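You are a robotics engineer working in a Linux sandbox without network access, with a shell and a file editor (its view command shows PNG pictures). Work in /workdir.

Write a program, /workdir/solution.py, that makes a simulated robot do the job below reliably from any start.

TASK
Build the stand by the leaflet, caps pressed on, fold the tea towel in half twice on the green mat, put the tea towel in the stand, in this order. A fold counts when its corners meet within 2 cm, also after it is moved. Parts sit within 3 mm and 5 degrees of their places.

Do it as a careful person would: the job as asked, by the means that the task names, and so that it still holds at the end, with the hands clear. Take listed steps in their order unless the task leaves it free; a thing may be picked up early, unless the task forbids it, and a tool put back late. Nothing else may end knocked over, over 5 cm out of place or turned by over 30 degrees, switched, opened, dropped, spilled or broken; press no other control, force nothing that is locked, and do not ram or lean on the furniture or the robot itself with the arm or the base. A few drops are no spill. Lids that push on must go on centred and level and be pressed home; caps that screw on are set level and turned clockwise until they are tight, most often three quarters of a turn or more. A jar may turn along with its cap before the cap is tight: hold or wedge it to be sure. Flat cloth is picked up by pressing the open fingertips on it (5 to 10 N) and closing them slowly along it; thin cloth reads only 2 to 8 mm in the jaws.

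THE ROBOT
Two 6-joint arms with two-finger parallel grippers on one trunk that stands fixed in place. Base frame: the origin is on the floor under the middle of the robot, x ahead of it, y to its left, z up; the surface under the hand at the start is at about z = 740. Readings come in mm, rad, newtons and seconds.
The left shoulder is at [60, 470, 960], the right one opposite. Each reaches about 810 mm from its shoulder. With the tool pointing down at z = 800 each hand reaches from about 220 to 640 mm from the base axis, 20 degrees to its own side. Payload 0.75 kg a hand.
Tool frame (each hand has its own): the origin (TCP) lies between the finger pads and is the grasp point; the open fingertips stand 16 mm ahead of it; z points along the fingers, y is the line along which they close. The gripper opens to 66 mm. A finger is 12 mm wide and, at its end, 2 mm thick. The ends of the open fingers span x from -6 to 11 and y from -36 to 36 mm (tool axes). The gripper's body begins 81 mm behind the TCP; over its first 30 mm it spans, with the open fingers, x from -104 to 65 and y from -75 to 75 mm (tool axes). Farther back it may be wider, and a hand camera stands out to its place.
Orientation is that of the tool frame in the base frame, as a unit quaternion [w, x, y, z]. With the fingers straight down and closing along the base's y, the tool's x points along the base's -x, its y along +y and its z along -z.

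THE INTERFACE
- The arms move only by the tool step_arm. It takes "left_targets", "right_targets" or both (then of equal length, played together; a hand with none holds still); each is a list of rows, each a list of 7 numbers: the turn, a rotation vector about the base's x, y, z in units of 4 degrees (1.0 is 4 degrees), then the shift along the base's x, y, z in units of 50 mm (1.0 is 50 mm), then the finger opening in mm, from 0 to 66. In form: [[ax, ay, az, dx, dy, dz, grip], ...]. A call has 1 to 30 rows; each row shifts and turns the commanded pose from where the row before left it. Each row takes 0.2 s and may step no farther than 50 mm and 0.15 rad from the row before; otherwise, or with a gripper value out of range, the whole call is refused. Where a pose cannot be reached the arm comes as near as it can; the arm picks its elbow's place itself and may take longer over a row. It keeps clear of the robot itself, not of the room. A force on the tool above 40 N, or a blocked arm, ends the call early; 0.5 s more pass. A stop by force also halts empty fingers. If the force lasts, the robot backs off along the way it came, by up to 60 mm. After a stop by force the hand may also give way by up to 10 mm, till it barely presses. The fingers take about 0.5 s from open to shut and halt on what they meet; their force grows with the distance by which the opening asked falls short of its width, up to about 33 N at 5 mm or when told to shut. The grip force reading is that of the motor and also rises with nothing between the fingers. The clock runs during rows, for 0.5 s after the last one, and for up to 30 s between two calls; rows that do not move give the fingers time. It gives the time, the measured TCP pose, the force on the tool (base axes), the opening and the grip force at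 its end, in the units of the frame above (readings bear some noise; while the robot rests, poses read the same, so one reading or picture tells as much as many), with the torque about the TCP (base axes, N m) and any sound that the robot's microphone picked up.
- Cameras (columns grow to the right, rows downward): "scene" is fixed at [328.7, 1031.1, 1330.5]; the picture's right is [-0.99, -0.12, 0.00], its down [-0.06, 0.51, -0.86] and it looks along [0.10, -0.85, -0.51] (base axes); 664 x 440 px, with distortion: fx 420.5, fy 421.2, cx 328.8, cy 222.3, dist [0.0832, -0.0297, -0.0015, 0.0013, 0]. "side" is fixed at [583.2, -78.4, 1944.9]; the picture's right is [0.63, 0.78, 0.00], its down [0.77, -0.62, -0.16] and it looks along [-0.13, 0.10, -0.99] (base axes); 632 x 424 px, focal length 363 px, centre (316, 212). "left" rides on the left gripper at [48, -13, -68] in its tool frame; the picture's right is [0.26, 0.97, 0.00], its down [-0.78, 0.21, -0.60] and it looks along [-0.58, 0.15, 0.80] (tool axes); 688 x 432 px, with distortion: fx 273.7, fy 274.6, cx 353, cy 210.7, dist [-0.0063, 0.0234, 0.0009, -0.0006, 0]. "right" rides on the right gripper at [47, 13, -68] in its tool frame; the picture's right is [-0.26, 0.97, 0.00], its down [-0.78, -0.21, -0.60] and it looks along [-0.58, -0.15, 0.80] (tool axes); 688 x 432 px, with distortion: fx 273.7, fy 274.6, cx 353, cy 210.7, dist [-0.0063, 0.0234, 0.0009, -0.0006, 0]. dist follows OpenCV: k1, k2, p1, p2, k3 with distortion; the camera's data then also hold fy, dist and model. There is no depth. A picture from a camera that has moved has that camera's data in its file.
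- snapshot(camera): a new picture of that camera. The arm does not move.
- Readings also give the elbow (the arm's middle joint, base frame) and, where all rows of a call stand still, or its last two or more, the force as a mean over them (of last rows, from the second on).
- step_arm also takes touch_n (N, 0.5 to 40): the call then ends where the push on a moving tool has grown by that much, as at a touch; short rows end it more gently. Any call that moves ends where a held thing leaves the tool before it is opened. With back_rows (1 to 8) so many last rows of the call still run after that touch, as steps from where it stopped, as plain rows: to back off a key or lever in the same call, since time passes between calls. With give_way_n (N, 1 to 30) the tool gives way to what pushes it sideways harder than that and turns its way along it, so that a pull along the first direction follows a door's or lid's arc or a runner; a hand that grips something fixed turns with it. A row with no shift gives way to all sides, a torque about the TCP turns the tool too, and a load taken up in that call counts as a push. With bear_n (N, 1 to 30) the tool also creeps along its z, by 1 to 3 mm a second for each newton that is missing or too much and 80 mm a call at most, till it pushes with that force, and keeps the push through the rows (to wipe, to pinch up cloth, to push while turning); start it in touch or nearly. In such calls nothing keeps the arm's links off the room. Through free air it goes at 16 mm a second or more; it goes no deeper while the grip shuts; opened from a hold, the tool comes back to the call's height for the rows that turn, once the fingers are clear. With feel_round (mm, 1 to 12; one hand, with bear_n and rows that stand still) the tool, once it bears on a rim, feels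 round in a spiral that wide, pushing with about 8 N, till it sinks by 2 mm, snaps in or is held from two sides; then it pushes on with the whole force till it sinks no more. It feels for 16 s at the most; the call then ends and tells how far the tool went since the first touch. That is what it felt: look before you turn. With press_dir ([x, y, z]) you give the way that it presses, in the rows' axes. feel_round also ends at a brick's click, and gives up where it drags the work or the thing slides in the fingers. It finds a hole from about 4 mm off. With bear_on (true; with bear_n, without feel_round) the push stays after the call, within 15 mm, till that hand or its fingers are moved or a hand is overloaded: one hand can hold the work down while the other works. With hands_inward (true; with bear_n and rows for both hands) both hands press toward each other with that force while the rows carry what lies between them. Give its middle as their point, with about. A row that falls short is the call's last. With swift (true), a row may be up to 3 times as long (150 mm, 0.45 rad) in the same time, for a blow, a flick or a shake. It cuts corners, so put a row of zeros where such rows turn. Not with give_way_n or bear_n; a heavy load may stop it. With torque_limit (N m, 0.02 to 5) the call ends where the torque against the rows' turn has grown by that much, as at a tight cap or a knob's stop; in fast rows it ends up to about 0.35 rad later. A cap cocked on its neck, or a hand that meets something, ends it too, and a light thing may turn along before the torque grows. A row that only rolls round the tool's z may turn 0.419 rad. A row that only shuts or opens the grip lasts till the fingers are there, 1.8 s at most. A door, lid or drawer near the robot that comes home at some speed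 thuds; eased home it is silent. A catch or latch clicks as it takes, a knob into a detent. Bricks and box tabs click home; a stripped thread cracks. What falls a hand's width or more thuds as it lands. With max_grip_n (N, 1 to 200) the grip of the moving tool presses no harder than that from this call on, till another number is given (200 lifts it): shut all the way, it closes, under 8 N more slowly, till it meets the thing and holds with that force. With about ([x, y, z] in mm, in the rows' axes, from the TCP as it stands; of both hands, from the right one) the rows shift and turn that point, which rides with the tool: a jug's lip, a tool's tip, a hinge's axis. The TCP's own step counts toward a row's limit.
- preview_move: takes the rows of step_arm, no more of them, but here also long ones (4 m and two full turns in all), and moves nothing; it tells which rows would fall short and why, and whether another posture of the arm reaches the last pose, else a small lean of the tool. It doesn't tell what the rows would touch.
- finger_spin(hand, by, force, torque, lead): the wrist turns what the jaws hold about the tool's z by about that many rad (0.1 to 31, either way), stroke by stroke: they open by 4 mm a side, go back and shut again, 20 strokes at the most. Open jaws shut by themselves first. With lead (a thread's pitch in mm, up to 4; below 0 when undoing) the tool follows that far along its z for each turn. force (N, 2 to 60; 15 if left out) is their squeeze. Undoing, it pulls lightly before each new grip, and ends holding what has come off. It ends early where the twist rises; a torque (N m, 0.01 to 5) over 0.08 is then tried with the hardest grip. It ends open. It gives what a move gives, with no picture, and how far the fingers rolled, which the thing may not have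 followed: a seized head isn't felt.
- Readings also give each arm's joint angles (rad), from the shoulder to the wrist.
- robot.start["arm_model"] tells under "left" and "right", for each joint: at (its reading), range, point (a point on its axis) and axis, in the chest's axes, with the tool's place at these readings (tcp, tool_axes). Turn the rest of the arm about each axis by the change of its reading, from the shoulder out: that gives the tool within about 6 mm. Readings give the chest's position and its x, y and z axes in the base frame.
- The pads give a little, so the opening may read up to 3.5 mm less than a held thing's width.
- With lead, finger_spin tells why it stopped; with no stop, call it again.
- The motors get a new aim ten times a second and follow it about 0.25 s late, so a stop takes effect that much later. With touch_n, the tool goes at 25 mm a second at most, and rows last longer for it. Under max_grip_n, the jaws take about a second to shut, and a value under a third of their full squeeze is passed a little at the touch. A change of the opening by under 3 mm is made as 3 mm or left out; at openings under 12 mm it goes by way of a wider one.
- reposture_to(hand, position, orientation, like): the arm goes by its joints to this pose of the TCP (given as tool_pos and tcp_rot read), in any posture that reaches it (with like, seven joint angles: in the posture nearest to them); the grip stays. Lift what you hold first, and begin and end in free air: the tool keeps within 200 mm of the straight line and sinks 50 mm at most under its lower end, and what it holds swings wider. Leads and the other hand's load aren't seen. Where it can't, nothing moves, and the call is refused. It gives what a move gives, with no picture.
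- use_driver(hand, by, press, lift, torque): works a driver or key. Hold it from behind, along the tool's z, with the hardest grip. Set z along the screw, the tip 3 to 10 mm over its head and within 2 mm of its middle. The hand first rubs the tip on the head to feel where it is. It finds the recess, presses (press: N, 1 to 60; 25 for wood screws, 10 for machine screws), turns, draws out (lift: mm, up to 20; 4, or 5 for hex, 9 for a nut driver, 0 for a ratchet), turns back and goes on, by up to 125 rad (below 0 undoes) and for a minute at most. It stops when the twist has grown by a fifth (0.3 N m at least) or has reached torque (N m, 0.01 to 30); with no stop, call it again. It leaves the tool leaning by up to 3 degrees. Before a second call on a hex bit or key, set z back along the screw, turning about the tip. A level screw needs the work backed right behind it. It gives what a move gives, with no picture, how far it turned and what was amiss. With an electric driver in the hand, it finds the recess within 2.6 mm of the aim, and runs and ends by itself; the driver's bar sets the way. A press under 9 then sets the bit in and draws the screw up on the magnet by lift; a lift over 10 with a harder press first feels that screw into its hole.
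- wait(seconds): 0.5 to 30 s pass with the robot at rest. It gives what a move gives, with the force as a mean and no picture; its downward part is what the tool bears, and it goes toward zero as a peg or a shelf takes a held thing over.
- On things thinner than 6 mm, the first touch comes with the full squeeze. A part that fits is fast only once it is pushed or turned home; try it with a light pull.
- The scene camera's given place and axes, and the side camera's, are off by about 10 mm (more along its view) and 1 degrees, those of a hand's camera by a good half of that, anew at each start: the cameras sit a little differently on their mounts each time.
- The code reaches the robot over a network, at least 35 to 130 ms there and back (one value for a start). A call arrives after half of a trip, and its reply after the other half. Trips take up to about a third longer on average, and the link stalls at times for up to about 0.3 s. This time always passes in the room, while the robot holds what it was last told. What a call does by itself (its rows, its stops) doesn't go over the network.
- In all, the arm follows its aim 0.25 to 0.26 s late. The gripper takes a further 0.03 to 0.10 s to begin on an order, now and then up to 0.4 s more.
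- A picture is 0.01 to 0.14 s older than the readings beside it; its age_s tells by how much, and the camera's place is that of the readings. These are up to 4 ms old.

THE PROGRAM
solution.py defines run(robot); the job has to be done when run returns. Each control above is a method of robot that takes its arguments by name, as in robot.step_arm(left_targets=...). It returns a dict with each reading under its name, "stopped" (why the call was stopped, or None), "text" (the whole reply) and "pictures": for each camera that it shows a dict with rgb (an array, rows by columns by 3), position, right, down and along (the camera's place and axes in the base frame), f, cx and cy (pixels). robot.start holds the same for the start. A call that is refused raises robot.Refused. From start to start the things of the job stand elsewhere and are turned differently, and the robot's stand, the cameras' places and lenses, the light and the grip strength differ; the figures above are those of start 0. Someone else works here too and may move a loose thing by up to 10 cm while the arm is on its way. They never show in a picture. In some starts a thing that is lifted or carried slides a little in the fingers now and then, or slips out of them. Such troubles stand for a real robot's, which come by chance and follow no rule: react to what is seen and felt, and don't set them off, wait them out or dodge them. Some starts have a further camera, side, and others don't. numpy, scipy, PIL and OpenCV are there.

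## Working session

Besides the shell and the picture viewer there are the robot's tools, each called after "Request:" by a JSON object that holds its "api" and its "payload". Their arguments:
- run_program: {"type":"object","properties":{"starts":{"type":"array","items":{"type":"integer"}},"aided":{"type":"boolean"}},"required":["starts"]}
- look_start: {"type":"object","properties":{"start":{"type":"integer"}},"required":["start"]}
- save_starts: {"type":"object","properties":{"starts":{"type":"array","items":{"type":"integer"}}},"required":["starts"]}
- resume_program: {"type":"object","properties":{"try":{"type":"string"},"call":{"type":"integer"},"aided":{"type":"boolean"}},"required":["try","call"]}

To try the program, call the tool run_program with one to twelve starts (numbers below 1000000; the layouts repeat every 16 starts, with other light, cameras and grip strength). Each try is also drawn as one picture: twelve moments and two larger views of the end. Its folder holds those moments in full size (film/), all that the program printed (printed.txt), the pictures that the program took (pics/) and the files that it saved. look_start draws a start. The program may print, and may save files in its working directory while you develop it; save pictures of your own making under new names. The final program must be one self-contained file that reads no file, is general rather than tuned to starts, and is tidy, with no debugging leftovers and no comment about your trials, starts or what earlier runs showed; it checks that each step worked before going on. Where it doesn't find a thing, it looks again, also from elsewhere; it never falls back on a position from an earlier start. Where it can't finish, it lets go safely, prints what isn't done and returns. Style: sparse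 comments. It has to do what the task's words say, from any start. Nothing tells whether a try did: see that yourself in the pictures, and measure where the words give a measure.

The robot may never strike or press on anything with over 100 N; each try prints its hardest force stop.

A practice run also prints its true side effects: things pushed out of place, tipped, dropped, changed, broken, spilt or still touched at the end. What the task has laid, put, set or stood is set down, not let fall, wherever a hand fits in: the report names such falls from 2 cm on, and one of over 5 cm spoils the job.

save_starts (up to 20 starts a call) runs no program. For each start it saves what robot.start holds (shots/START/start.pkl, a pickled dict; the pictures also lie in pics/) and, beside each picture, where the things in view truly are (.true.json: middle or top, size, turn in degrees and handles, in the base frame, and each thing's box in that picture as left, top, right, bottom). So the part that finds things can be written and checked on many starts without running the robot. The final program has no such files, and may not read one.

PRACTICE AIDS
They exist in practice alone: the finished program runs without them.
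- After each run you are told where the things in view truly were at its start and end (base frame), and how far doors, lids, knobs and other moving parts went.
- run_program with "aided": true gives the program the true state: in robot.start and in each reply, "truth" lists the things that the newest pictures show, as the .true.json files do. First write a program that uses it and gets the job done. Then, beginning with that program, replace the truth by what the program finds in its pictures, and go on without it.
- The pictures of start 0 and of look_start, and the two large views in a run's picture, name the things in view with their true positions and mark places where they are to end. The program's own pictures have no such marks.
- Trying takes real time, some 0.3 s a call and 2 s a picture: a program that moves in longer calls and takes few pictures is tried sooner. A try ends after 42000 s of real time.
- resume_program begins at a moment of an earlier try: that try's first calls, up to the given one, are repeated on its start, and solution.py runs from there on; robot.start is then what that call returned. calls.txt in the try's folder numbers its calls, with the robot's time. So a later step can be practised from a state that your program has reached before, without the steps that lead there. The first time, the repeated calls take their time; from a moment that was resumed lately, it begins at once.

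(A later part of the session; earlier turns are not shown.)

```bash
cd /workdir && wc -l src/*.py
```

```text
   116 src/a_geom.py
   314 src/b_arm.py
   222 src/c_shot.py
   129 src/d_fit.py
   428 src/e_find.py
   130 src/f_hand.py
   557 src/g_build.py
   473 src/h_towel.py
    44 src/i_run.py
  2413 total
```

```bash
cd /workdir && cat src/h_towel.py
```

```text
# ---------------------------------------------------------------- the towel

P = dict(aside=12, ahead=18, roll=15, outside=6, taut=7, scoop2=64, hem2=58, reach=275, low=9, across2=8, roll2=0,  #dev
         lanes=((0, -100, 10), (-20, -85, 7), (20, -85, 7)), force2=10, twist=12, rub={2: 2.0, 4: 3.5}, stop=4, switch=28, ups=(6, 9, 11), aim2=11,  #dev
         lay=((120, 238, 35, 0), (65, 208, 30, 0), (0, 183, 22, 0), (-75, 158, 12, 0), (-141, 140, 5, 0)), release=(1, 3, 0),  #dev
         stops=((-20, 110, 82, 0), (-32, 25, 80, 0.2), (-22, -52, 72, 0.55), (25, -78, 58, 0.85), (62, -79, 44, 1), (84, -72, 34, 1)))  #dev
PINCH = 48.0
STAND_BOX = [list(itertools.product(np.linspace(-146, 146, 9), (-116, 116), (-12, 0)))]
BUILT_BOX = [list(itertools.product(np.linspace(-146, 146, 9), (-116, 116), (-12, WOOD_TOP)))]
HALF_WIDTH = 68.0


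def over(arm, point, heading, pitch=0.0, roll=0.0):
    """The fingertips at point, the hand leaning as far as its reach asks for."""
    point = np.asarray(point, float)
    pose = frame(point, spin(toward(heading) * roll)) @ tip_pose(np.zeros(3), heading, pitch)
    return leaned(arm, pose, point, 0.12)


def tips(arm):
    return apply(arm.pose, TIP * UP)


class Folder(Builder):
    """Folds the towel and lays it in the stand."""

    def cloth(self, shots):
        box = BUILT_BOX if self.built else STAND_BOX
        return ClothView([shot.without(box, self.stand) for shot in shots], self.mat)

    def look_over_mat(self):
        shots = []
        for arm in self.arms:
            spots = [np.array([x, self.mat[1, 3] + arm.side * 160, CLOTH]) for x in (310, 460, 600)]
            shots += [self.look(arm, spot, 0, 340, 12, 8, 'towel') for spot in spots]
            self.rest(arm)
        return self.cloth(shots)

    def lane(self):
        """The y at which the open towel lies on the mat, clear of the stand."""
        clear = max(apply(self.stand, STAND_BOX[0])[:, 1].max() + 222, apply(self.stand, [-DOWEL_X, DOWEL_Y, 0])[1] + 262)
        return np.clip(clear, self.mat[1, 3] + np.clip(-self.mat[1, 3], -15, 15), self.mat[1, 3] + 30)

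    def square_towel(self, ahead):
        """Slides the open towel until it lies square, so far ahead of the mat's middle; returns its pose."""
        for attempt in range(3):
            towel, share = self.look_over_mat().whole(TOWEL)
            home = frame([self.mat[0, 3] + ahead, self.lane(), CLOTH])
            say('TOWEL', towel[:3, 3], float(deg(bearing(towel[:, 0]))), float(share), 'home', home[:3, 3]); peek(self, 'towel')  #dev
            if share < 0.4:
                raise Trouble('the towel does not lie open')
            spots = {arm: np.array([np.clip((home - towel)[0, 3], -60, 45), arm.side * 145, 0]) for arm in self.arms}
            if attempt == 2 or max(norm(apply(home, spot) - apply(towel, spot)) for spot in spots.values()) < 16:
                return towel
            self.slide([towel, shifted(towel, max(22 - self.gap_to_base(towel), 0) * self.stand[:3, 1]), home], spots)

    def gap_to_base(self, towel):
        return apply(inverse(self.stand) @ towel, [[x, -TOWEL[1], 0] for x in (-TOWEL[0], TOWEL[0])])[:, 1].min() - 113

    def hold_down(self, arm, pose):
        self.travel(arm, raised(pose, 70), raised(pose, 21), height=CLOTH + 80, opening=8)
        self.move(arm, pose, speed=30)
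        self.move_together({arm: [pose] * 3}, speed=0, push={arm: -8 * UP})

    def clear_base(self):
        """Parks the price board. A towel that reaches onto the base may cling to it, and is held down meanwhile."""
        self.survey_stand()
        clings = self.gap_to_base(self.free_towel()) < 5
        if clings:
            spot = at_height(apply(self.stand, [0, 225, 0]), CLOTH)
            self.hold_down(self.left, over(self.left, spot, self.left.natural_heading(spot), rad(10)))
        self.park_board(24 if clings else 2)
        peek(self, 'parked')  #dev
        self.move(self.left, raised(self.left.pose, 15), speed=60)
        self.free_hands()

    def free_towel(self):
        """Frees the far corners; returns the towel's pose."""
        for _ in range(3):
            view = self.look_over_mat()
            towel, _ = view.whole(TOWEL)
            peek(self, 'towel')  #dev
            if not any(self.free_corner(arm, view, towel) for arm in self.arms):
                return towel
        raise Trouble('a corner of the towel is caught')

    def free_corner(self, arm, view, towel):
        """Pulls the far corner on the arm's side out from under the leaflet or the tray; returns whether it had to."""
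        corner = towel @ frame([TOWEL[0], arm.side * TOWEL[1], 0])
        beyond, beside = view.covered(corner, arm.side)
        say('   covered', arm.side, beyond, beside)  #dev
        if beside < 22:
            return False
        if beyond > beside:
            self.pry(arm, corner @ frame([-30, -arm.side * 20, 0]))
        x, way = (-60, [-40, 0, 0]) if beyond > beside else (70, [0, -arm.side * 75, 0])
        self.slide([towel, towel, towel @ frame(way)], {hand: np.array([x, hand.side * 160, 0]) for hand in self.arms}, 6)
        return True

    def pry(self, arm, spot):
        """Spreads the fingers: one draws the cloth at spot back along its x, the other keeps what is beyond from following."""
        point, out, widths = spot[:3, 3], spot[:3, 0], np.linspace(12, OPEN, 15)
        upright = tip_pose(np.zeros(3), handy(arm, point, bearing(spot[:, 1])))
        pose = leaned(arm, frame(point, spin(-rad(12) * spot[:3, 1])) @ upright, point, 0.2)
        apart, push = pose[:3, 1] * np.sign(pose[:3, 1] @ out), {arm: -6 * UP}
        poses = [shifted(pose, width / 2 * apart - max(width - 34, 0) * out) for width in widths]
        self.travel(arm, shifted(poses[0], -100 * pose[:3, 2]), raised(poses[0], 14), opening=widths[0])
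        self.settle(arm, within=2)
        self.move(arm, poses[0], speed=30)
        self.move_together({arm: poses[:1] * 2}, speed=0, push=push)
        say('PRY', tips(arm) - apply(arm.goal, TIP * UP), float(deg(np.arccos(-pose[2, 2])))); self.shoot(arm, 'pry')  #dev
        self.move_together({arm: poses[1:]}, speed=0, grips={arm: OPEN}, push=push)
        say('PRY', tips(arm) - apply(arm.goal, TIP * UP)); self.shoot(arm, 'pry')  #dev
        self.move(arm, shifted(arm.pose, -20 * pose[:3, 2]), shifted(poses[-1], -100 * pose[:3, 2]), speed=80)
        self.rest(arm)

    def pinch_corner(self, arm, towel):
        """Pinches up the far corner on the arm's side; returns the hand's pitch and how far the corner is ahead of it."""
        guess = towel @ frame([TOWEL[0], arm.side * TOWEL[1], 0])
        for distance, reach in ((210, 40), (280, 70)):
            shot = self.look(arm, apply(guess, [-25, -arm.side * 25, 0]), 0, distance, 13, 12, 'corner')
            corner, share = self.cloth([shot]).corner(guess, arm.side, (50, 50), reach)
            say('CORNER', arm.name, corner[:3, 3], float(deg(bearing(corner[:, 0]))), float(share))  #dev
            if share > 0.6:
                break
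        if share < 0.4:
            raise Trouble('a corner of the towel is not where it was')
        heading, inward = bearing(corner[:, 0]), -arm.side * corner[:3, 1]
        end = apply(corner, [-P['ahead'], 0, 0]) + (P['aside'] + PINCH) * inward
        pitch, ahead = least_pitch(arm, end - 8 * corner[:3, 0], heading), (corner[:3, 3] - end) @ towel[:3, 0]
        end -= 10 * pitch * corner[:3, 0]
        start = end - (PINCH / 2 - 1) * inward
        self.travel(arm, tip_pose(start + 70 * UP, heading, pitch), tip_pose(start + 9 * UP, heading, pitch), opening=PINCH)
        self.settle(arm, within=2)
        self.move(arm, tip_pose(start - 6 * UP, heading, pitch), speed=30)
        self.move_together({arm: [tip_pose(end - 6 * UP, heading, pitch)]}, speed=12, pressing=True, grips={arm: 0})
        self.jaws(arm, 0, 2)
        say('PINCH', arm.name, float(deg(pitch)), arm.opening, arm.force, (arm.pose - arm.goal)[:3, 3])  #dev
        self.move(arm, tip_pose(end + 14 * UP, heading, pitch), speed=60)
        if arm.opening < 1:
            raise Trouble(f'the {arm.name} hand missed the towel')
        return pitch, ahead

    def fold_lengthwise(self):
        """Lifts the towel by its far corners, lays half of it toward the robot and the other half back over it."""
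        towel = self.square_towel(-42)
        holds = {arm: self.pinch_corner(arm, towel) for arm in self.arms}
        span, length = norm((self.left.goal - self.right.goal)[:2, 3]), 2 * TOWEL[0] - P['ahead']
        edge = frame([np.clip(460, *self.mat[0, 3] + [-5, 25]), self.lane() - 10, CLOTH])

        def both(*stops):
            """Each stop: where the held edge is, from where it is to end, its height and the added pitch and roll."""
            return {arm: [over(arm, apply(edge, [x - ahead, arm.side * span / 2, height]), bearing(edge[:, 0]),
                               min(pitch + rad(lean), rad(38)), arm.side * rad(roll)) for x, height, lean, roll in stops]
                    for arm, (pitch, ahead) in holds.items()}

        lift = both((135, length, 35, 0))
        self.move_together({arm: [shifted(arm.goal, [-40, 0, 120])] + lift[arm] for arm in self.arms}, speed=120)
        for _ in range(8):
            span += 8
            self.move_together(both((135, length, 35, 0)))
            reached = (tips(self.left) - tips(self.right))[1]
            if span - reached > 4:
                break
        span = reached
        say('span', span, self.left.opening, self.right.opening); peek(self, 'hang')  #dev
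        self.move_together(both(*P['lay']), speed=80)
        edge = shifted(edge, [-8, 10, 0])
        stops = (-125, 105, 10, 0), (-90, 75, 25, 0), (-40, 44, 35, 0)
        corners, seen = apply(edge, [[-26, TOWEL[1], 0], [-26, -TOWEL[1], 0]]), [False, False]
        for look in range(4):
            self.move_together(both(*stops), speed=80)
            for k, arm in enumerate(self.arms):
                corner, share = self.cloth([self.shoot(arm, 'edge')]).corner(frame(corners[k], edge[:3, :3]), arm.side, (16, 30), 14 if seen[k] else 45, 6)
                seen[k] |= share > 0.45
                corners[k] = corner[:3, 3] if share > 0.45 else corners[k] + (0 if seen[k] else 4 * look) * edge[:3, 0]
            c = peek(self, 'edge'); say('FAR edge', corners[:, :2].ravel(), seen, *([] if c is None else ['lower', (corners - c[[0, 1]])[:, :2].ravel()]))  #dev
            edge = frame(corners.mean(0), rz(bearing(corners[0] - corners[1]) - np.pi / 2))
            if look and all(seen):
                break
            stops = (-10, 28, 28, 0),
        self.strip = edge @ frame([-HALF_WIDTH, 0, 0])
        edge = edge @ frame(P['release'])
        self.move_together(both((0, 24, 5, P['roll']), (1, 8, 0, P['roll'] / 2)), speed=60)
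        self.move_together(both((1, -2, 0, 0)), speed=30)
        span += 64
        self.move_together(both((1, -2, 0, 0)), speed=20, pressing=True, grips=dict.fromkeys(self.arms, PINCH))
        say('released', edge[:2, 3], float(deg(bearing(edge[:, 0]))), *[(arm.pose - arm.goal)[:3, 3] for arm in self.arms])  #dev
        self.move_together({arm: [raised(arm.pose, 15), leaned(arm, raised(arm.goal, 130))] for arm in self.arms}, speed=80)
        peek(self, 'laid1')  #dev
        for arm in self.arms: self.look(arm, apply(edge, [-10, arm.side * 185, 0]), -0.3 * arm.side, 140, 14, 8, 'near1')  #dev
        self.free_hands()

    def slide(self, stops, spots, force=4.0):
        """Presses the fingertips on spots of the towel, {arm: spot}, and takes it, taut, through three level poses."""
        start, between, end = stops

        def poses(height, stretch, *places):
            return {arm: [over(arm, apply(place, spot + [0, arm.side * stretch, height]), 0) for place in places]
                    for arm, spot in spots.items()}

        for arm in spots:
            self.travel(arm, *poses(45, 0, start)[arm], *poses(14, 0, start)[arm], opening=0)
        self.move_together(poses(2, 0, start), speed=30)
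        self.move_together(poses(2, P['taut'], start, *[blend(between, end, share) for share in np.linspace(0, 1, 5)]),
                           speed=50, push=dict.fromkeys(spots, -force * UP))
        say('   slide', *[tips(arm) - apply(end, spot) for arm, spot in spots.items()], float(norm(tips(self.left) - tips(self.right))))  #dev
        for arm in spots:
            arm.goal = arm.pose
        self.move_together({arm: [raised(arm.pose, 15), leaned(arm, raised(arm.pose, 70))] for arm in spots}, speed=80)
        for arm in spots:
            arm.grip = OPEN
            self.rest(arm)

    def measure_end(self, arm, guess, half=HALF_WIDTH):
        """The end of the folded towel near guess, with x pointing out of it, and half its width."""
        for _ in range(2):
            spot = apply(guess, [-15, 0, 0])
            view = self.cloth([self.look(arm, spot, arm.natural_heading(spot), 280, 14, 12, 'end')])
            found = [view.corner(guess @ frame([0, side * half, 0]), side, (45, 45), 45, 18) for side in (1, -1)]
            (first, second), share = (corner[:3, 3] for corner, _ in found), min(share for _, share in found)
            say('END', arm.name, first, second, float(norm(first - second)), float(deg(bearing(first - second))) - 90, float(share)); peek(self, 'end')  #dev
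            if share > 0.5 and abs(norm(first - second) / 2 - half) < 12:
                return frame((first + second) / 2, rz(bearing(first - second) - np.pi / 2)), norm(first - second) / 2
            guess = frame((first + second) / 2, guess[:3, :3])
        raise Trouble('an end of the towel is not where it was')

    def scoop(self, arm, edge):
        """Gathers both layers at an edge, whose x points into the cloth; returns whether the jaws hold them.

        One finger pins them while the other pushes them up into a ridge; the jaws shut on that just off the mat.
        """
        opening, half_shut = P['scoop2'], P['switch']
        inward, pin = edge[:3, 0], apply(edge, [opening - P['outside'], 0, 0])
        heading = handy(arm, pin, bearing(edge[:, 1]))
        pitch, push = max(least_pitch(arm, spot, heading) for spot in (pin, edge[:3, 3])), {arm: -P['force2'] * UP}
        poses = [frame(pin, spin(np.cross(inward, UP) * rad(3.2 - 2.4 * width / opening))) @ tip_pose(-width / 2 * inward, heading, pitch)
                 for width in np.linspace(opening, half_shut, 14)]
        self.travel(arm, raised(poses[0], 50), raised(poses[0], 14), opening=opening)
        self.settle(arm, within=2)
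        self.move(arm, poses[0], speed=30)
        self.move_together({arm: poses[:1] * 3}, speed=0, push=push)
        say('PRESSED', tips(arm) - apply(arm.goal, TIP * UP), 'tilt', float(deg(arm.pose[2, 1]) * np.sign(arm.pose[:3, 1] @ inward)))  #dev
        self.move_together({arm: poses[1:]}, speed=0, grips={arm: half_shut}, push=push)
        for height in P['ups']:
            # The ridge's top can wedge at the upper end of the pads.
            self.move_together({arm: [tip_pose(pin - 9 * inward + height * UP, heading, pitch)] * 4}, speed=0, grips={arm: 18})
            self.move_together({arm: [shifted(arm.goal, step * inward) for step in np.linspace(1.5, 9, 6)]}, speed=0, grips={arm: 0})
            width = self.jaws(arm, 0, 2)
            say('SCOOP', float(height), np.r_[arm.opening, arm.force, tips(arm) - apply(arm.goal, TIP * UP)]); peek(self, 'scooped')  #dev
            if width < 6:
                break
        self.move(arm, raised(arm.goal, 10), speed=60)
        if 2.2 < arm.opening < 8:
            return True
        self.move_together({arm: [raised(pose, 8) for pose in poses[::-1]]}, speed=0, grips={arm: opening})
        return False

    def fold_across(self):
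        """The right hand lays the right end on the left one, which the left hand watches."""
        arm, hem = self.right, P['hem2']
        near, half = self.measure_end(arm, self.strip @ frame([0, -TOWEL[1], 0], rz(-np.pi / 2)))
        near = near @ HALF_TURN
        if not any(self.scoop(arm, near @ frame([deeper, -P['across2'], 0])) for deeper in (0, 5, 10)):
            raise Trouble('the right hand missed the towel')
        far = near @ frame([P['reach'], 0, 0])

        def path(*stops):
            """Each stop: where the held end is from the far one, its height and the hand's roll."""
            return [over(arm, apply(far, [x - hem, -P['aim2'], height]), bearing(far[:, 0]) - np.pi / 2, 0, rad(roll))
                    for x, height, roll in stops]

        self.move(arm, *path((-225, 60, 0), (-265, 110, 0), (-235, 120, 0), (-180, 140, 0), (-130, 120, 10)), speed=80)
        far, half = self.measure_end(self.left, far)
        with contextlib.suppress(Trouble):
            end, short = self.measure_layers(self.left, far @ frame([0, -half, 0], rz(-np.pi / 2)))
            if short > 3:
                self.jog(self.left, end, short + 3, P['rub'][2])
                self.measure_layers(self.left, end @ frame([18, 0, 0]))  #dev
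                far, half = self.measure_end(self.left, far)
        say('FAR', apply(inverse(near), far[:3, 3]), float(deg(bearing(far[:, 0]) - bearing(near[:, 0]))), arm.opening)  #dev
        watch(self, self.left, apply(far, [-25, -10, 15]), bearing(-far[:, 0]) + 0.2, 250, 45)  #dev
        roll, low = P['roll2'], P['low']
        self.move(arm, *path((-60, 80, 0), (-25, 45, roll), (-6, 24, roll), (0, 14, roll)), speed=60)
        self.settle(arm, within=2, tries=3)
        peek(self, 'low')  #dev
        self.move(arm, *path((0, low, roll)), speed=30)
        rise = OPEN / 2 * abs(arm.goal[2, 1])
        self.move_together({arm: [raised(arm.goal, rise)]}, speed=4, grips={arm: OPEN})
        self.jaws(arm, OPEN, 2)
        peek(self, 'opened')  #dev
        self.move(arm, shifted(arm.pose, -15 * arm.pose[:3, 2]), leaned(arm, shifted(arm.goal, -70 * arm.goal[:3, 2])), speed=60)
        peek(self, 'left')  #dev
        self.folded = far @ frame([-FOLDED[1], 0, 0], rz(-np.pi / 2))

    def smooth(self):
        """The right hand holds the fold down while the left one strokes the hem flat."""
        far = self.folded @ frame([0, FOLDED[1], 0], ACROSS)
        heading = bearing(far[:, 0])
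        self.watcher = None  #dev
        pin = over(self.right, apply(far, [-162, 0, 5.7]), heading - np.pi / 2, 0, rad(30))
        self.hold_down(self.right, pin)
        for y, start, height in P['lanes']:
            poses = [tip_pose(apply(far, [x, y, z]), heading + np.pi, rad(35))
                     for x, z in ((-20, 60), (start, 55), (start, height + 4), (start + 15, height), (-8, height), (-8, 55))]
            self.move(self.left, *poses[:3])
            self.settle(self.left, within=2, tries=3)
            self.move(self.left, *poses[3:5], speed=40)
            say('STROKE', tips(self.left) - apply(self.left.goal, TIP * UP), tips(self.right) - apply(self.right.goal, TIP * UP))  #dev
            self.move(self.left, poses[5])
            peek(self, 'combed')  #dev
        self.move(self.left, shifted(self.left.goal, [0, 80, 60]))
        self.move(self.right, raised(self.right.pose, 15), raised(pin, 66), speed=60)
        watch(self, self.left, apply(far, [-25, -10, 15]), bearing(-far[:, 0]) + 0.2, 250, 45); peek(self, 'done'); self.watcher = None  #dev
        self.rest(self.right)

    def match_corners(self):
        self.even_out(self.left)
        watch(self, self.left, apply(self.folded, [40, 85, 5]), -np.pi / 2 + 0.2, 180, 50); peek(self, 'jogged'); self.watcher = None  #dev
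        self.rest(self.left)

    def measure_layers(self, arm, corner):
        """Where the layers end, next to their open corner, and how far the top one stops short of that."""
        shots = [self.look(arm, apply(corner, [-15, -10, 0]), bearing(corner[:, 0]), 190, 16, 4, 'open')]
        view = StandView(shots, self.mat, self.stand) if corner[2, 3] > BASE else self.cloth(shots)
        found, share = view.corner(corner, 1, (50, 30), 40)
        corner = frame(found[:3, 3], corner[:3, :3])
        end, short = view.shortfall(corner)
        say('OPEN', arm.name, corner[:2, 3], float(deg(bearing(corner[:, 0]))), float(share), end, 'short', float(short)); peek(self, 'jog')  #dev
        if share < 0.35 or short > 45:
            raise Trouble('the layers of the towel do not lie on each other')
        return corner @ frame([-18, end, 0]), short

    def even_out(self, arm):
        """Brings the folded towel's top layer up to the end of those under it."""
        corner = self.folded @ frame([*FOLDED, 0])
        for attempt, allowed in enumerate((5, 9, 11, 12)):
            end, short = self.measure_layers(arm, corner)
            stowed = end[2, 3] > BASE
            if not attempt:
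                # Where the third layer juts out beyond the lower half, the top one belongs between them.
                jut = 0 if stowed else np.clip(apply(inverse(corner), end[:3, 3])[1], 0, 7)
            if short < max(allowed, jut + 5) or stowed and apply(inverse(self.stand), end[:3, 3])[0] < -99:
                break
            self.jog(arm, end, short + 3 - jut, P['rub'][4])
            corner = end @ frame([18, 0, 0])

    def drag(self, arm, poses, force, speed, **options):
        """Slides the pressing hand along poses, and then on by as much as friction has held it back."""
        push = {arm: -force * UP}
        self.move_together({arm: poses}, speed, push=push, **options)
        for _ in range(2):
            short = at_height((poses[-1] - arm.pose)[:3, 3], 0)
            say('   drag', short)  #dev
            if 3 < norm(short) < 25:
                self.move_together({arm: [shifted(arm.goal, 0.8 * short)]}, 30, push=push, **options)

    def jog(self, arm, end, travel, thickness):
        """One finger stands beyond the end, along its y, as a stop, and the other rubs the top layer toward it."""
        stop, heading = apply(end, [0, P['stop'], -1]), bearing(end[:, 0])
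        widths = np.linspace(10 + travel, 10, 9)
        for pitch in rad(np.arange(0, 36, 2.5)):
            poses = [frame(stop, spin(-end[:3, 0] * thickness / (width + 2))) @ tip_pose(-width / 2 * end[:3, 1], heading, pitch)
                     for width in widths]
            if min(map(arm.margin, poses)) > 0.1:
                break
        self.travel(arm, raised(poses[0], 60), raised(poses[0], 20), opening=widths[0])
        self.settle(arm, within=1.5)
        self.move(arm, poses[0], speed=30)
        self.move_together({arm: poses[:1] * 3}, speed=0, push={arm: -8 * UP})
        self.drag(arm, poses[1:] + poses[-1:], 8, 0, grips={arm: widths[-1]})
        say('JOG', tips(arm) - apply(poses[-1], TIP * UP), float(deg(pitch)), arm.opening); self.shoot(arm, 'jog')  #dev
        arm.goal = arm.pose
        self.move_together({arm: [raised(arm.pose, 15), raised(arm.pose, 60)]}, speed=40, grips={arm: 30})

    def find_folded(self):
        """Brings the folded towel's pose up to date: x points to its open side and y to its open end."""
        shots = [self.look(self.right, self.folded[:3, 3] + [x, 0, 0], 0.3, 340, 12, 8, 'folded') for x in (-70, 70)]
        pose, share = self.cloth(shots).whole(FOLDED, bearing(self.folded[:, 0]))
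        say('FOLDED', pose[:3, 3], float(deg(bearing(pose[:, 0]))), float(share), 'moved', (inverse(self.folded) @ pose)[:2, 3])  #dev
        if share < 0.4:
            raise Trouble('the folded towel was not found')
        self.folded = pose

    def steer(self, arm, spot, end):
        """Presses the open fingertips on a spot of the folded towel and takes it to another level pose."""
        start = self.folded
        turn = wrap(bearing(end[:, 0]) - bearing(start[:, 0]))
        heading = arm.natural_heading(apply(start, spot)) - 0.2
        stops = [(apply(blend(start, end, share), spot), heading + 1.12 * share * turn) for share in np.linspace(0, 1, 5)]
        pitch = max(rad(10), *(least_pitch(arm, *stop) for stop in stops))
        poses = [tip_pose(*stop, pitch) for stop in stops]
        self.travel(arm, raised(poses[0], 70), raised(poses[0], 16), opening=OPEN)
        self.move(arm, poses[0], speed=30)
        self.move_together({arm: poses[:1] * 2}, speed=0, push={arm: -P['twist'] * UP})
        self.folded = end
        self.drag(arm, poses[1:], P['twist'], 60)
        arm.goal = arm.pose
        self.move(arm, raised(arm.pose, 15), leaned(arm, raised(arm.pose, 120)), speed=80)

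    def take_closed_corner(self, arm, bite):
        """Sweeps the corner where both folds meet together from its two sides, and lifts it if the jaws hold it."""
        corner = self.folded @ frame([*-FOLDED, 0]) @ HALF_TURN
        shot = self.look(arm, apply(corner, [-25, -25, 0]), bearing(corner[:, 0]) + 0.8, 230, 13, 12, 'closed')
        corner, share = self.cloth([shot]).corner(corner, 1, (90, 70), 40, 18)
        say('CLOSED', corner[:3, 3], float(deg(bearing(-corner[:, 0]))), float(share), 'moved', apply(inverse(self.folded), corner[:3, 3])[:2] + FOLDED)  #dev
        if share < 0.35:
            raise Trouble('the closed corner of the towel is not where it was')
        corner = corner @ frame(axes=rz(np.pi / 4))
        pose, push = tip_pose(apply(corner, [-bite, 0, 0]), bearing(corner[:, 0])), {arm: -8 * UP}
        self.travel(arm, raised(pose, 50), raised(pose, 18), opening=OPEN)
        self.settle(arm, within=1.5)
        self.move(arm, raised(pose, 2), speed=30)
        self.move_together({arm: [pose] * 3}, speed=0, push=push)
        self.move_together({arm: [pose] * 27}, speed=0, grips={arm: 0}, push=push)
        self.jaws(arm, 0, 2)
        say('SCOOP3', np.r_[arm.opening, arm.force, tips(arm) - apply(arm.goal, TIP * UP)]); peek(self, 'stow')  #dev
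        self.move(arm, raised(pose, 15), speed=60)
        if arm.opening < 1:
            self.let_go(arm, OPEN)
            return False
        self.move(arm, shifted(pose, 11 * corner[:3, 0] + 80 * UP), speed=60)
        return True

    def stow(self):
        """Draws the towel by its closed corner over the left wall and round into the far right corner of the stand."""
        self.measure_stand()
        arm, ahead = self.right, bearing(self.stand[:, 0])
        way = np.pi / 2 + 0.7 * max(ahead, 0)
        self.find_folded()
        self.steer(arm, [-20, -35, 4], frame(at_height(apply(self.stand, [-5, DOWEL_Y, 0]) + 190 * toward(way), CLOTH), rz(way - rad(55))))
        peek(self, 'steered')  #dev
        if not any(self.take_closed_corner(arm, bite) for bite in (21, 25, 18, 29)):
            raise Trouble('the right hand missed the towel')
        first = heading_of(arm.goal)
        turn = wrap(ahead - np.pi / 4 - first)
        watch(self, self.left, apply(self.stand, [-10, 130, 20]), -1.2, 400, 45)  #dev
        for *stop, share in P['stops']:
            self.move(arm, tip_pose(apply(self.stand, stop), first + share * turn, rad(5)), speed=60)
            peek(self, 'stow', ())  #dev
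        self.move_together({arm: [raised(arm.goal, 1)] * 8}, speed=0, grips={arm: 50})
        self.move(arm, raised(arm.goal, 110), speed=80)
        peek(self, 'stowed'); self.watcher = None; self.rest(self.left)  #dev

    def find_stowed(self):
        """Brings the pose of the towel in the stand up to date; returns its corners there, the open one first."""
        ahead = bearing(self.stand[:, 0])
        shots = [self.look(self.right, self.stand[:3, 3], ahead + turn, 330, 16, 8, 'stowed') for turn in (1.3, -0.2)]
        self.folded, share = StandView(shots, self.mat, self.stand).whole(FOLDED, ahead + np.pi / 2)
        corners = apply(inverse(self.stand) @ self.folded, [[*FOLDED * signs, 0] for signs in itertools.product((1, -1), repeat=2)])
        say('INSIDE', (inverse(self.stand) @ self.folded)[:2, 3], float(deg(bearing(self.folded[:, 0]))), float(deg(bearing((inverse(self.stand) @ self.folded)[:, 0]))), float(share), corners[:, :2].ravel().round()); peek(self, 'tidy')  #dev
        if share < 0.3:
            raise Trouble('the towel does not lie in the stand')
        return corners[:, :2]

    def tidy(self):
        """Slides the towel clear of the walls, with room for the fingers at its open end."""
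        for attempt in range(4):
            corners = self.find_stowed()
            if (np.abs(corners - [17, 0]) < np.array([110, 87]) + 6 * attempt).all():
                return
            spot = np.clip(apply(inverse(self.stand) @ self.folded, [-15, -25, 4]), [-40, -28, 0], [40, 28, 9])
            self.steer(self.right, apply(inverse(self.folded) @ self.stand, spot), self.stand @ frame([14, -2, 1], rz(rad(90))))
        raise Trouble('the towel does not lie clear of the walls')

    def match_again(self):
        """The drag has shifted the layers."""
        self.find_stowed()
        self.even_out(self.right)
        peek(self, 'rejogged'); self.find_stowed()  #dev
        self.rest(self.right)
```

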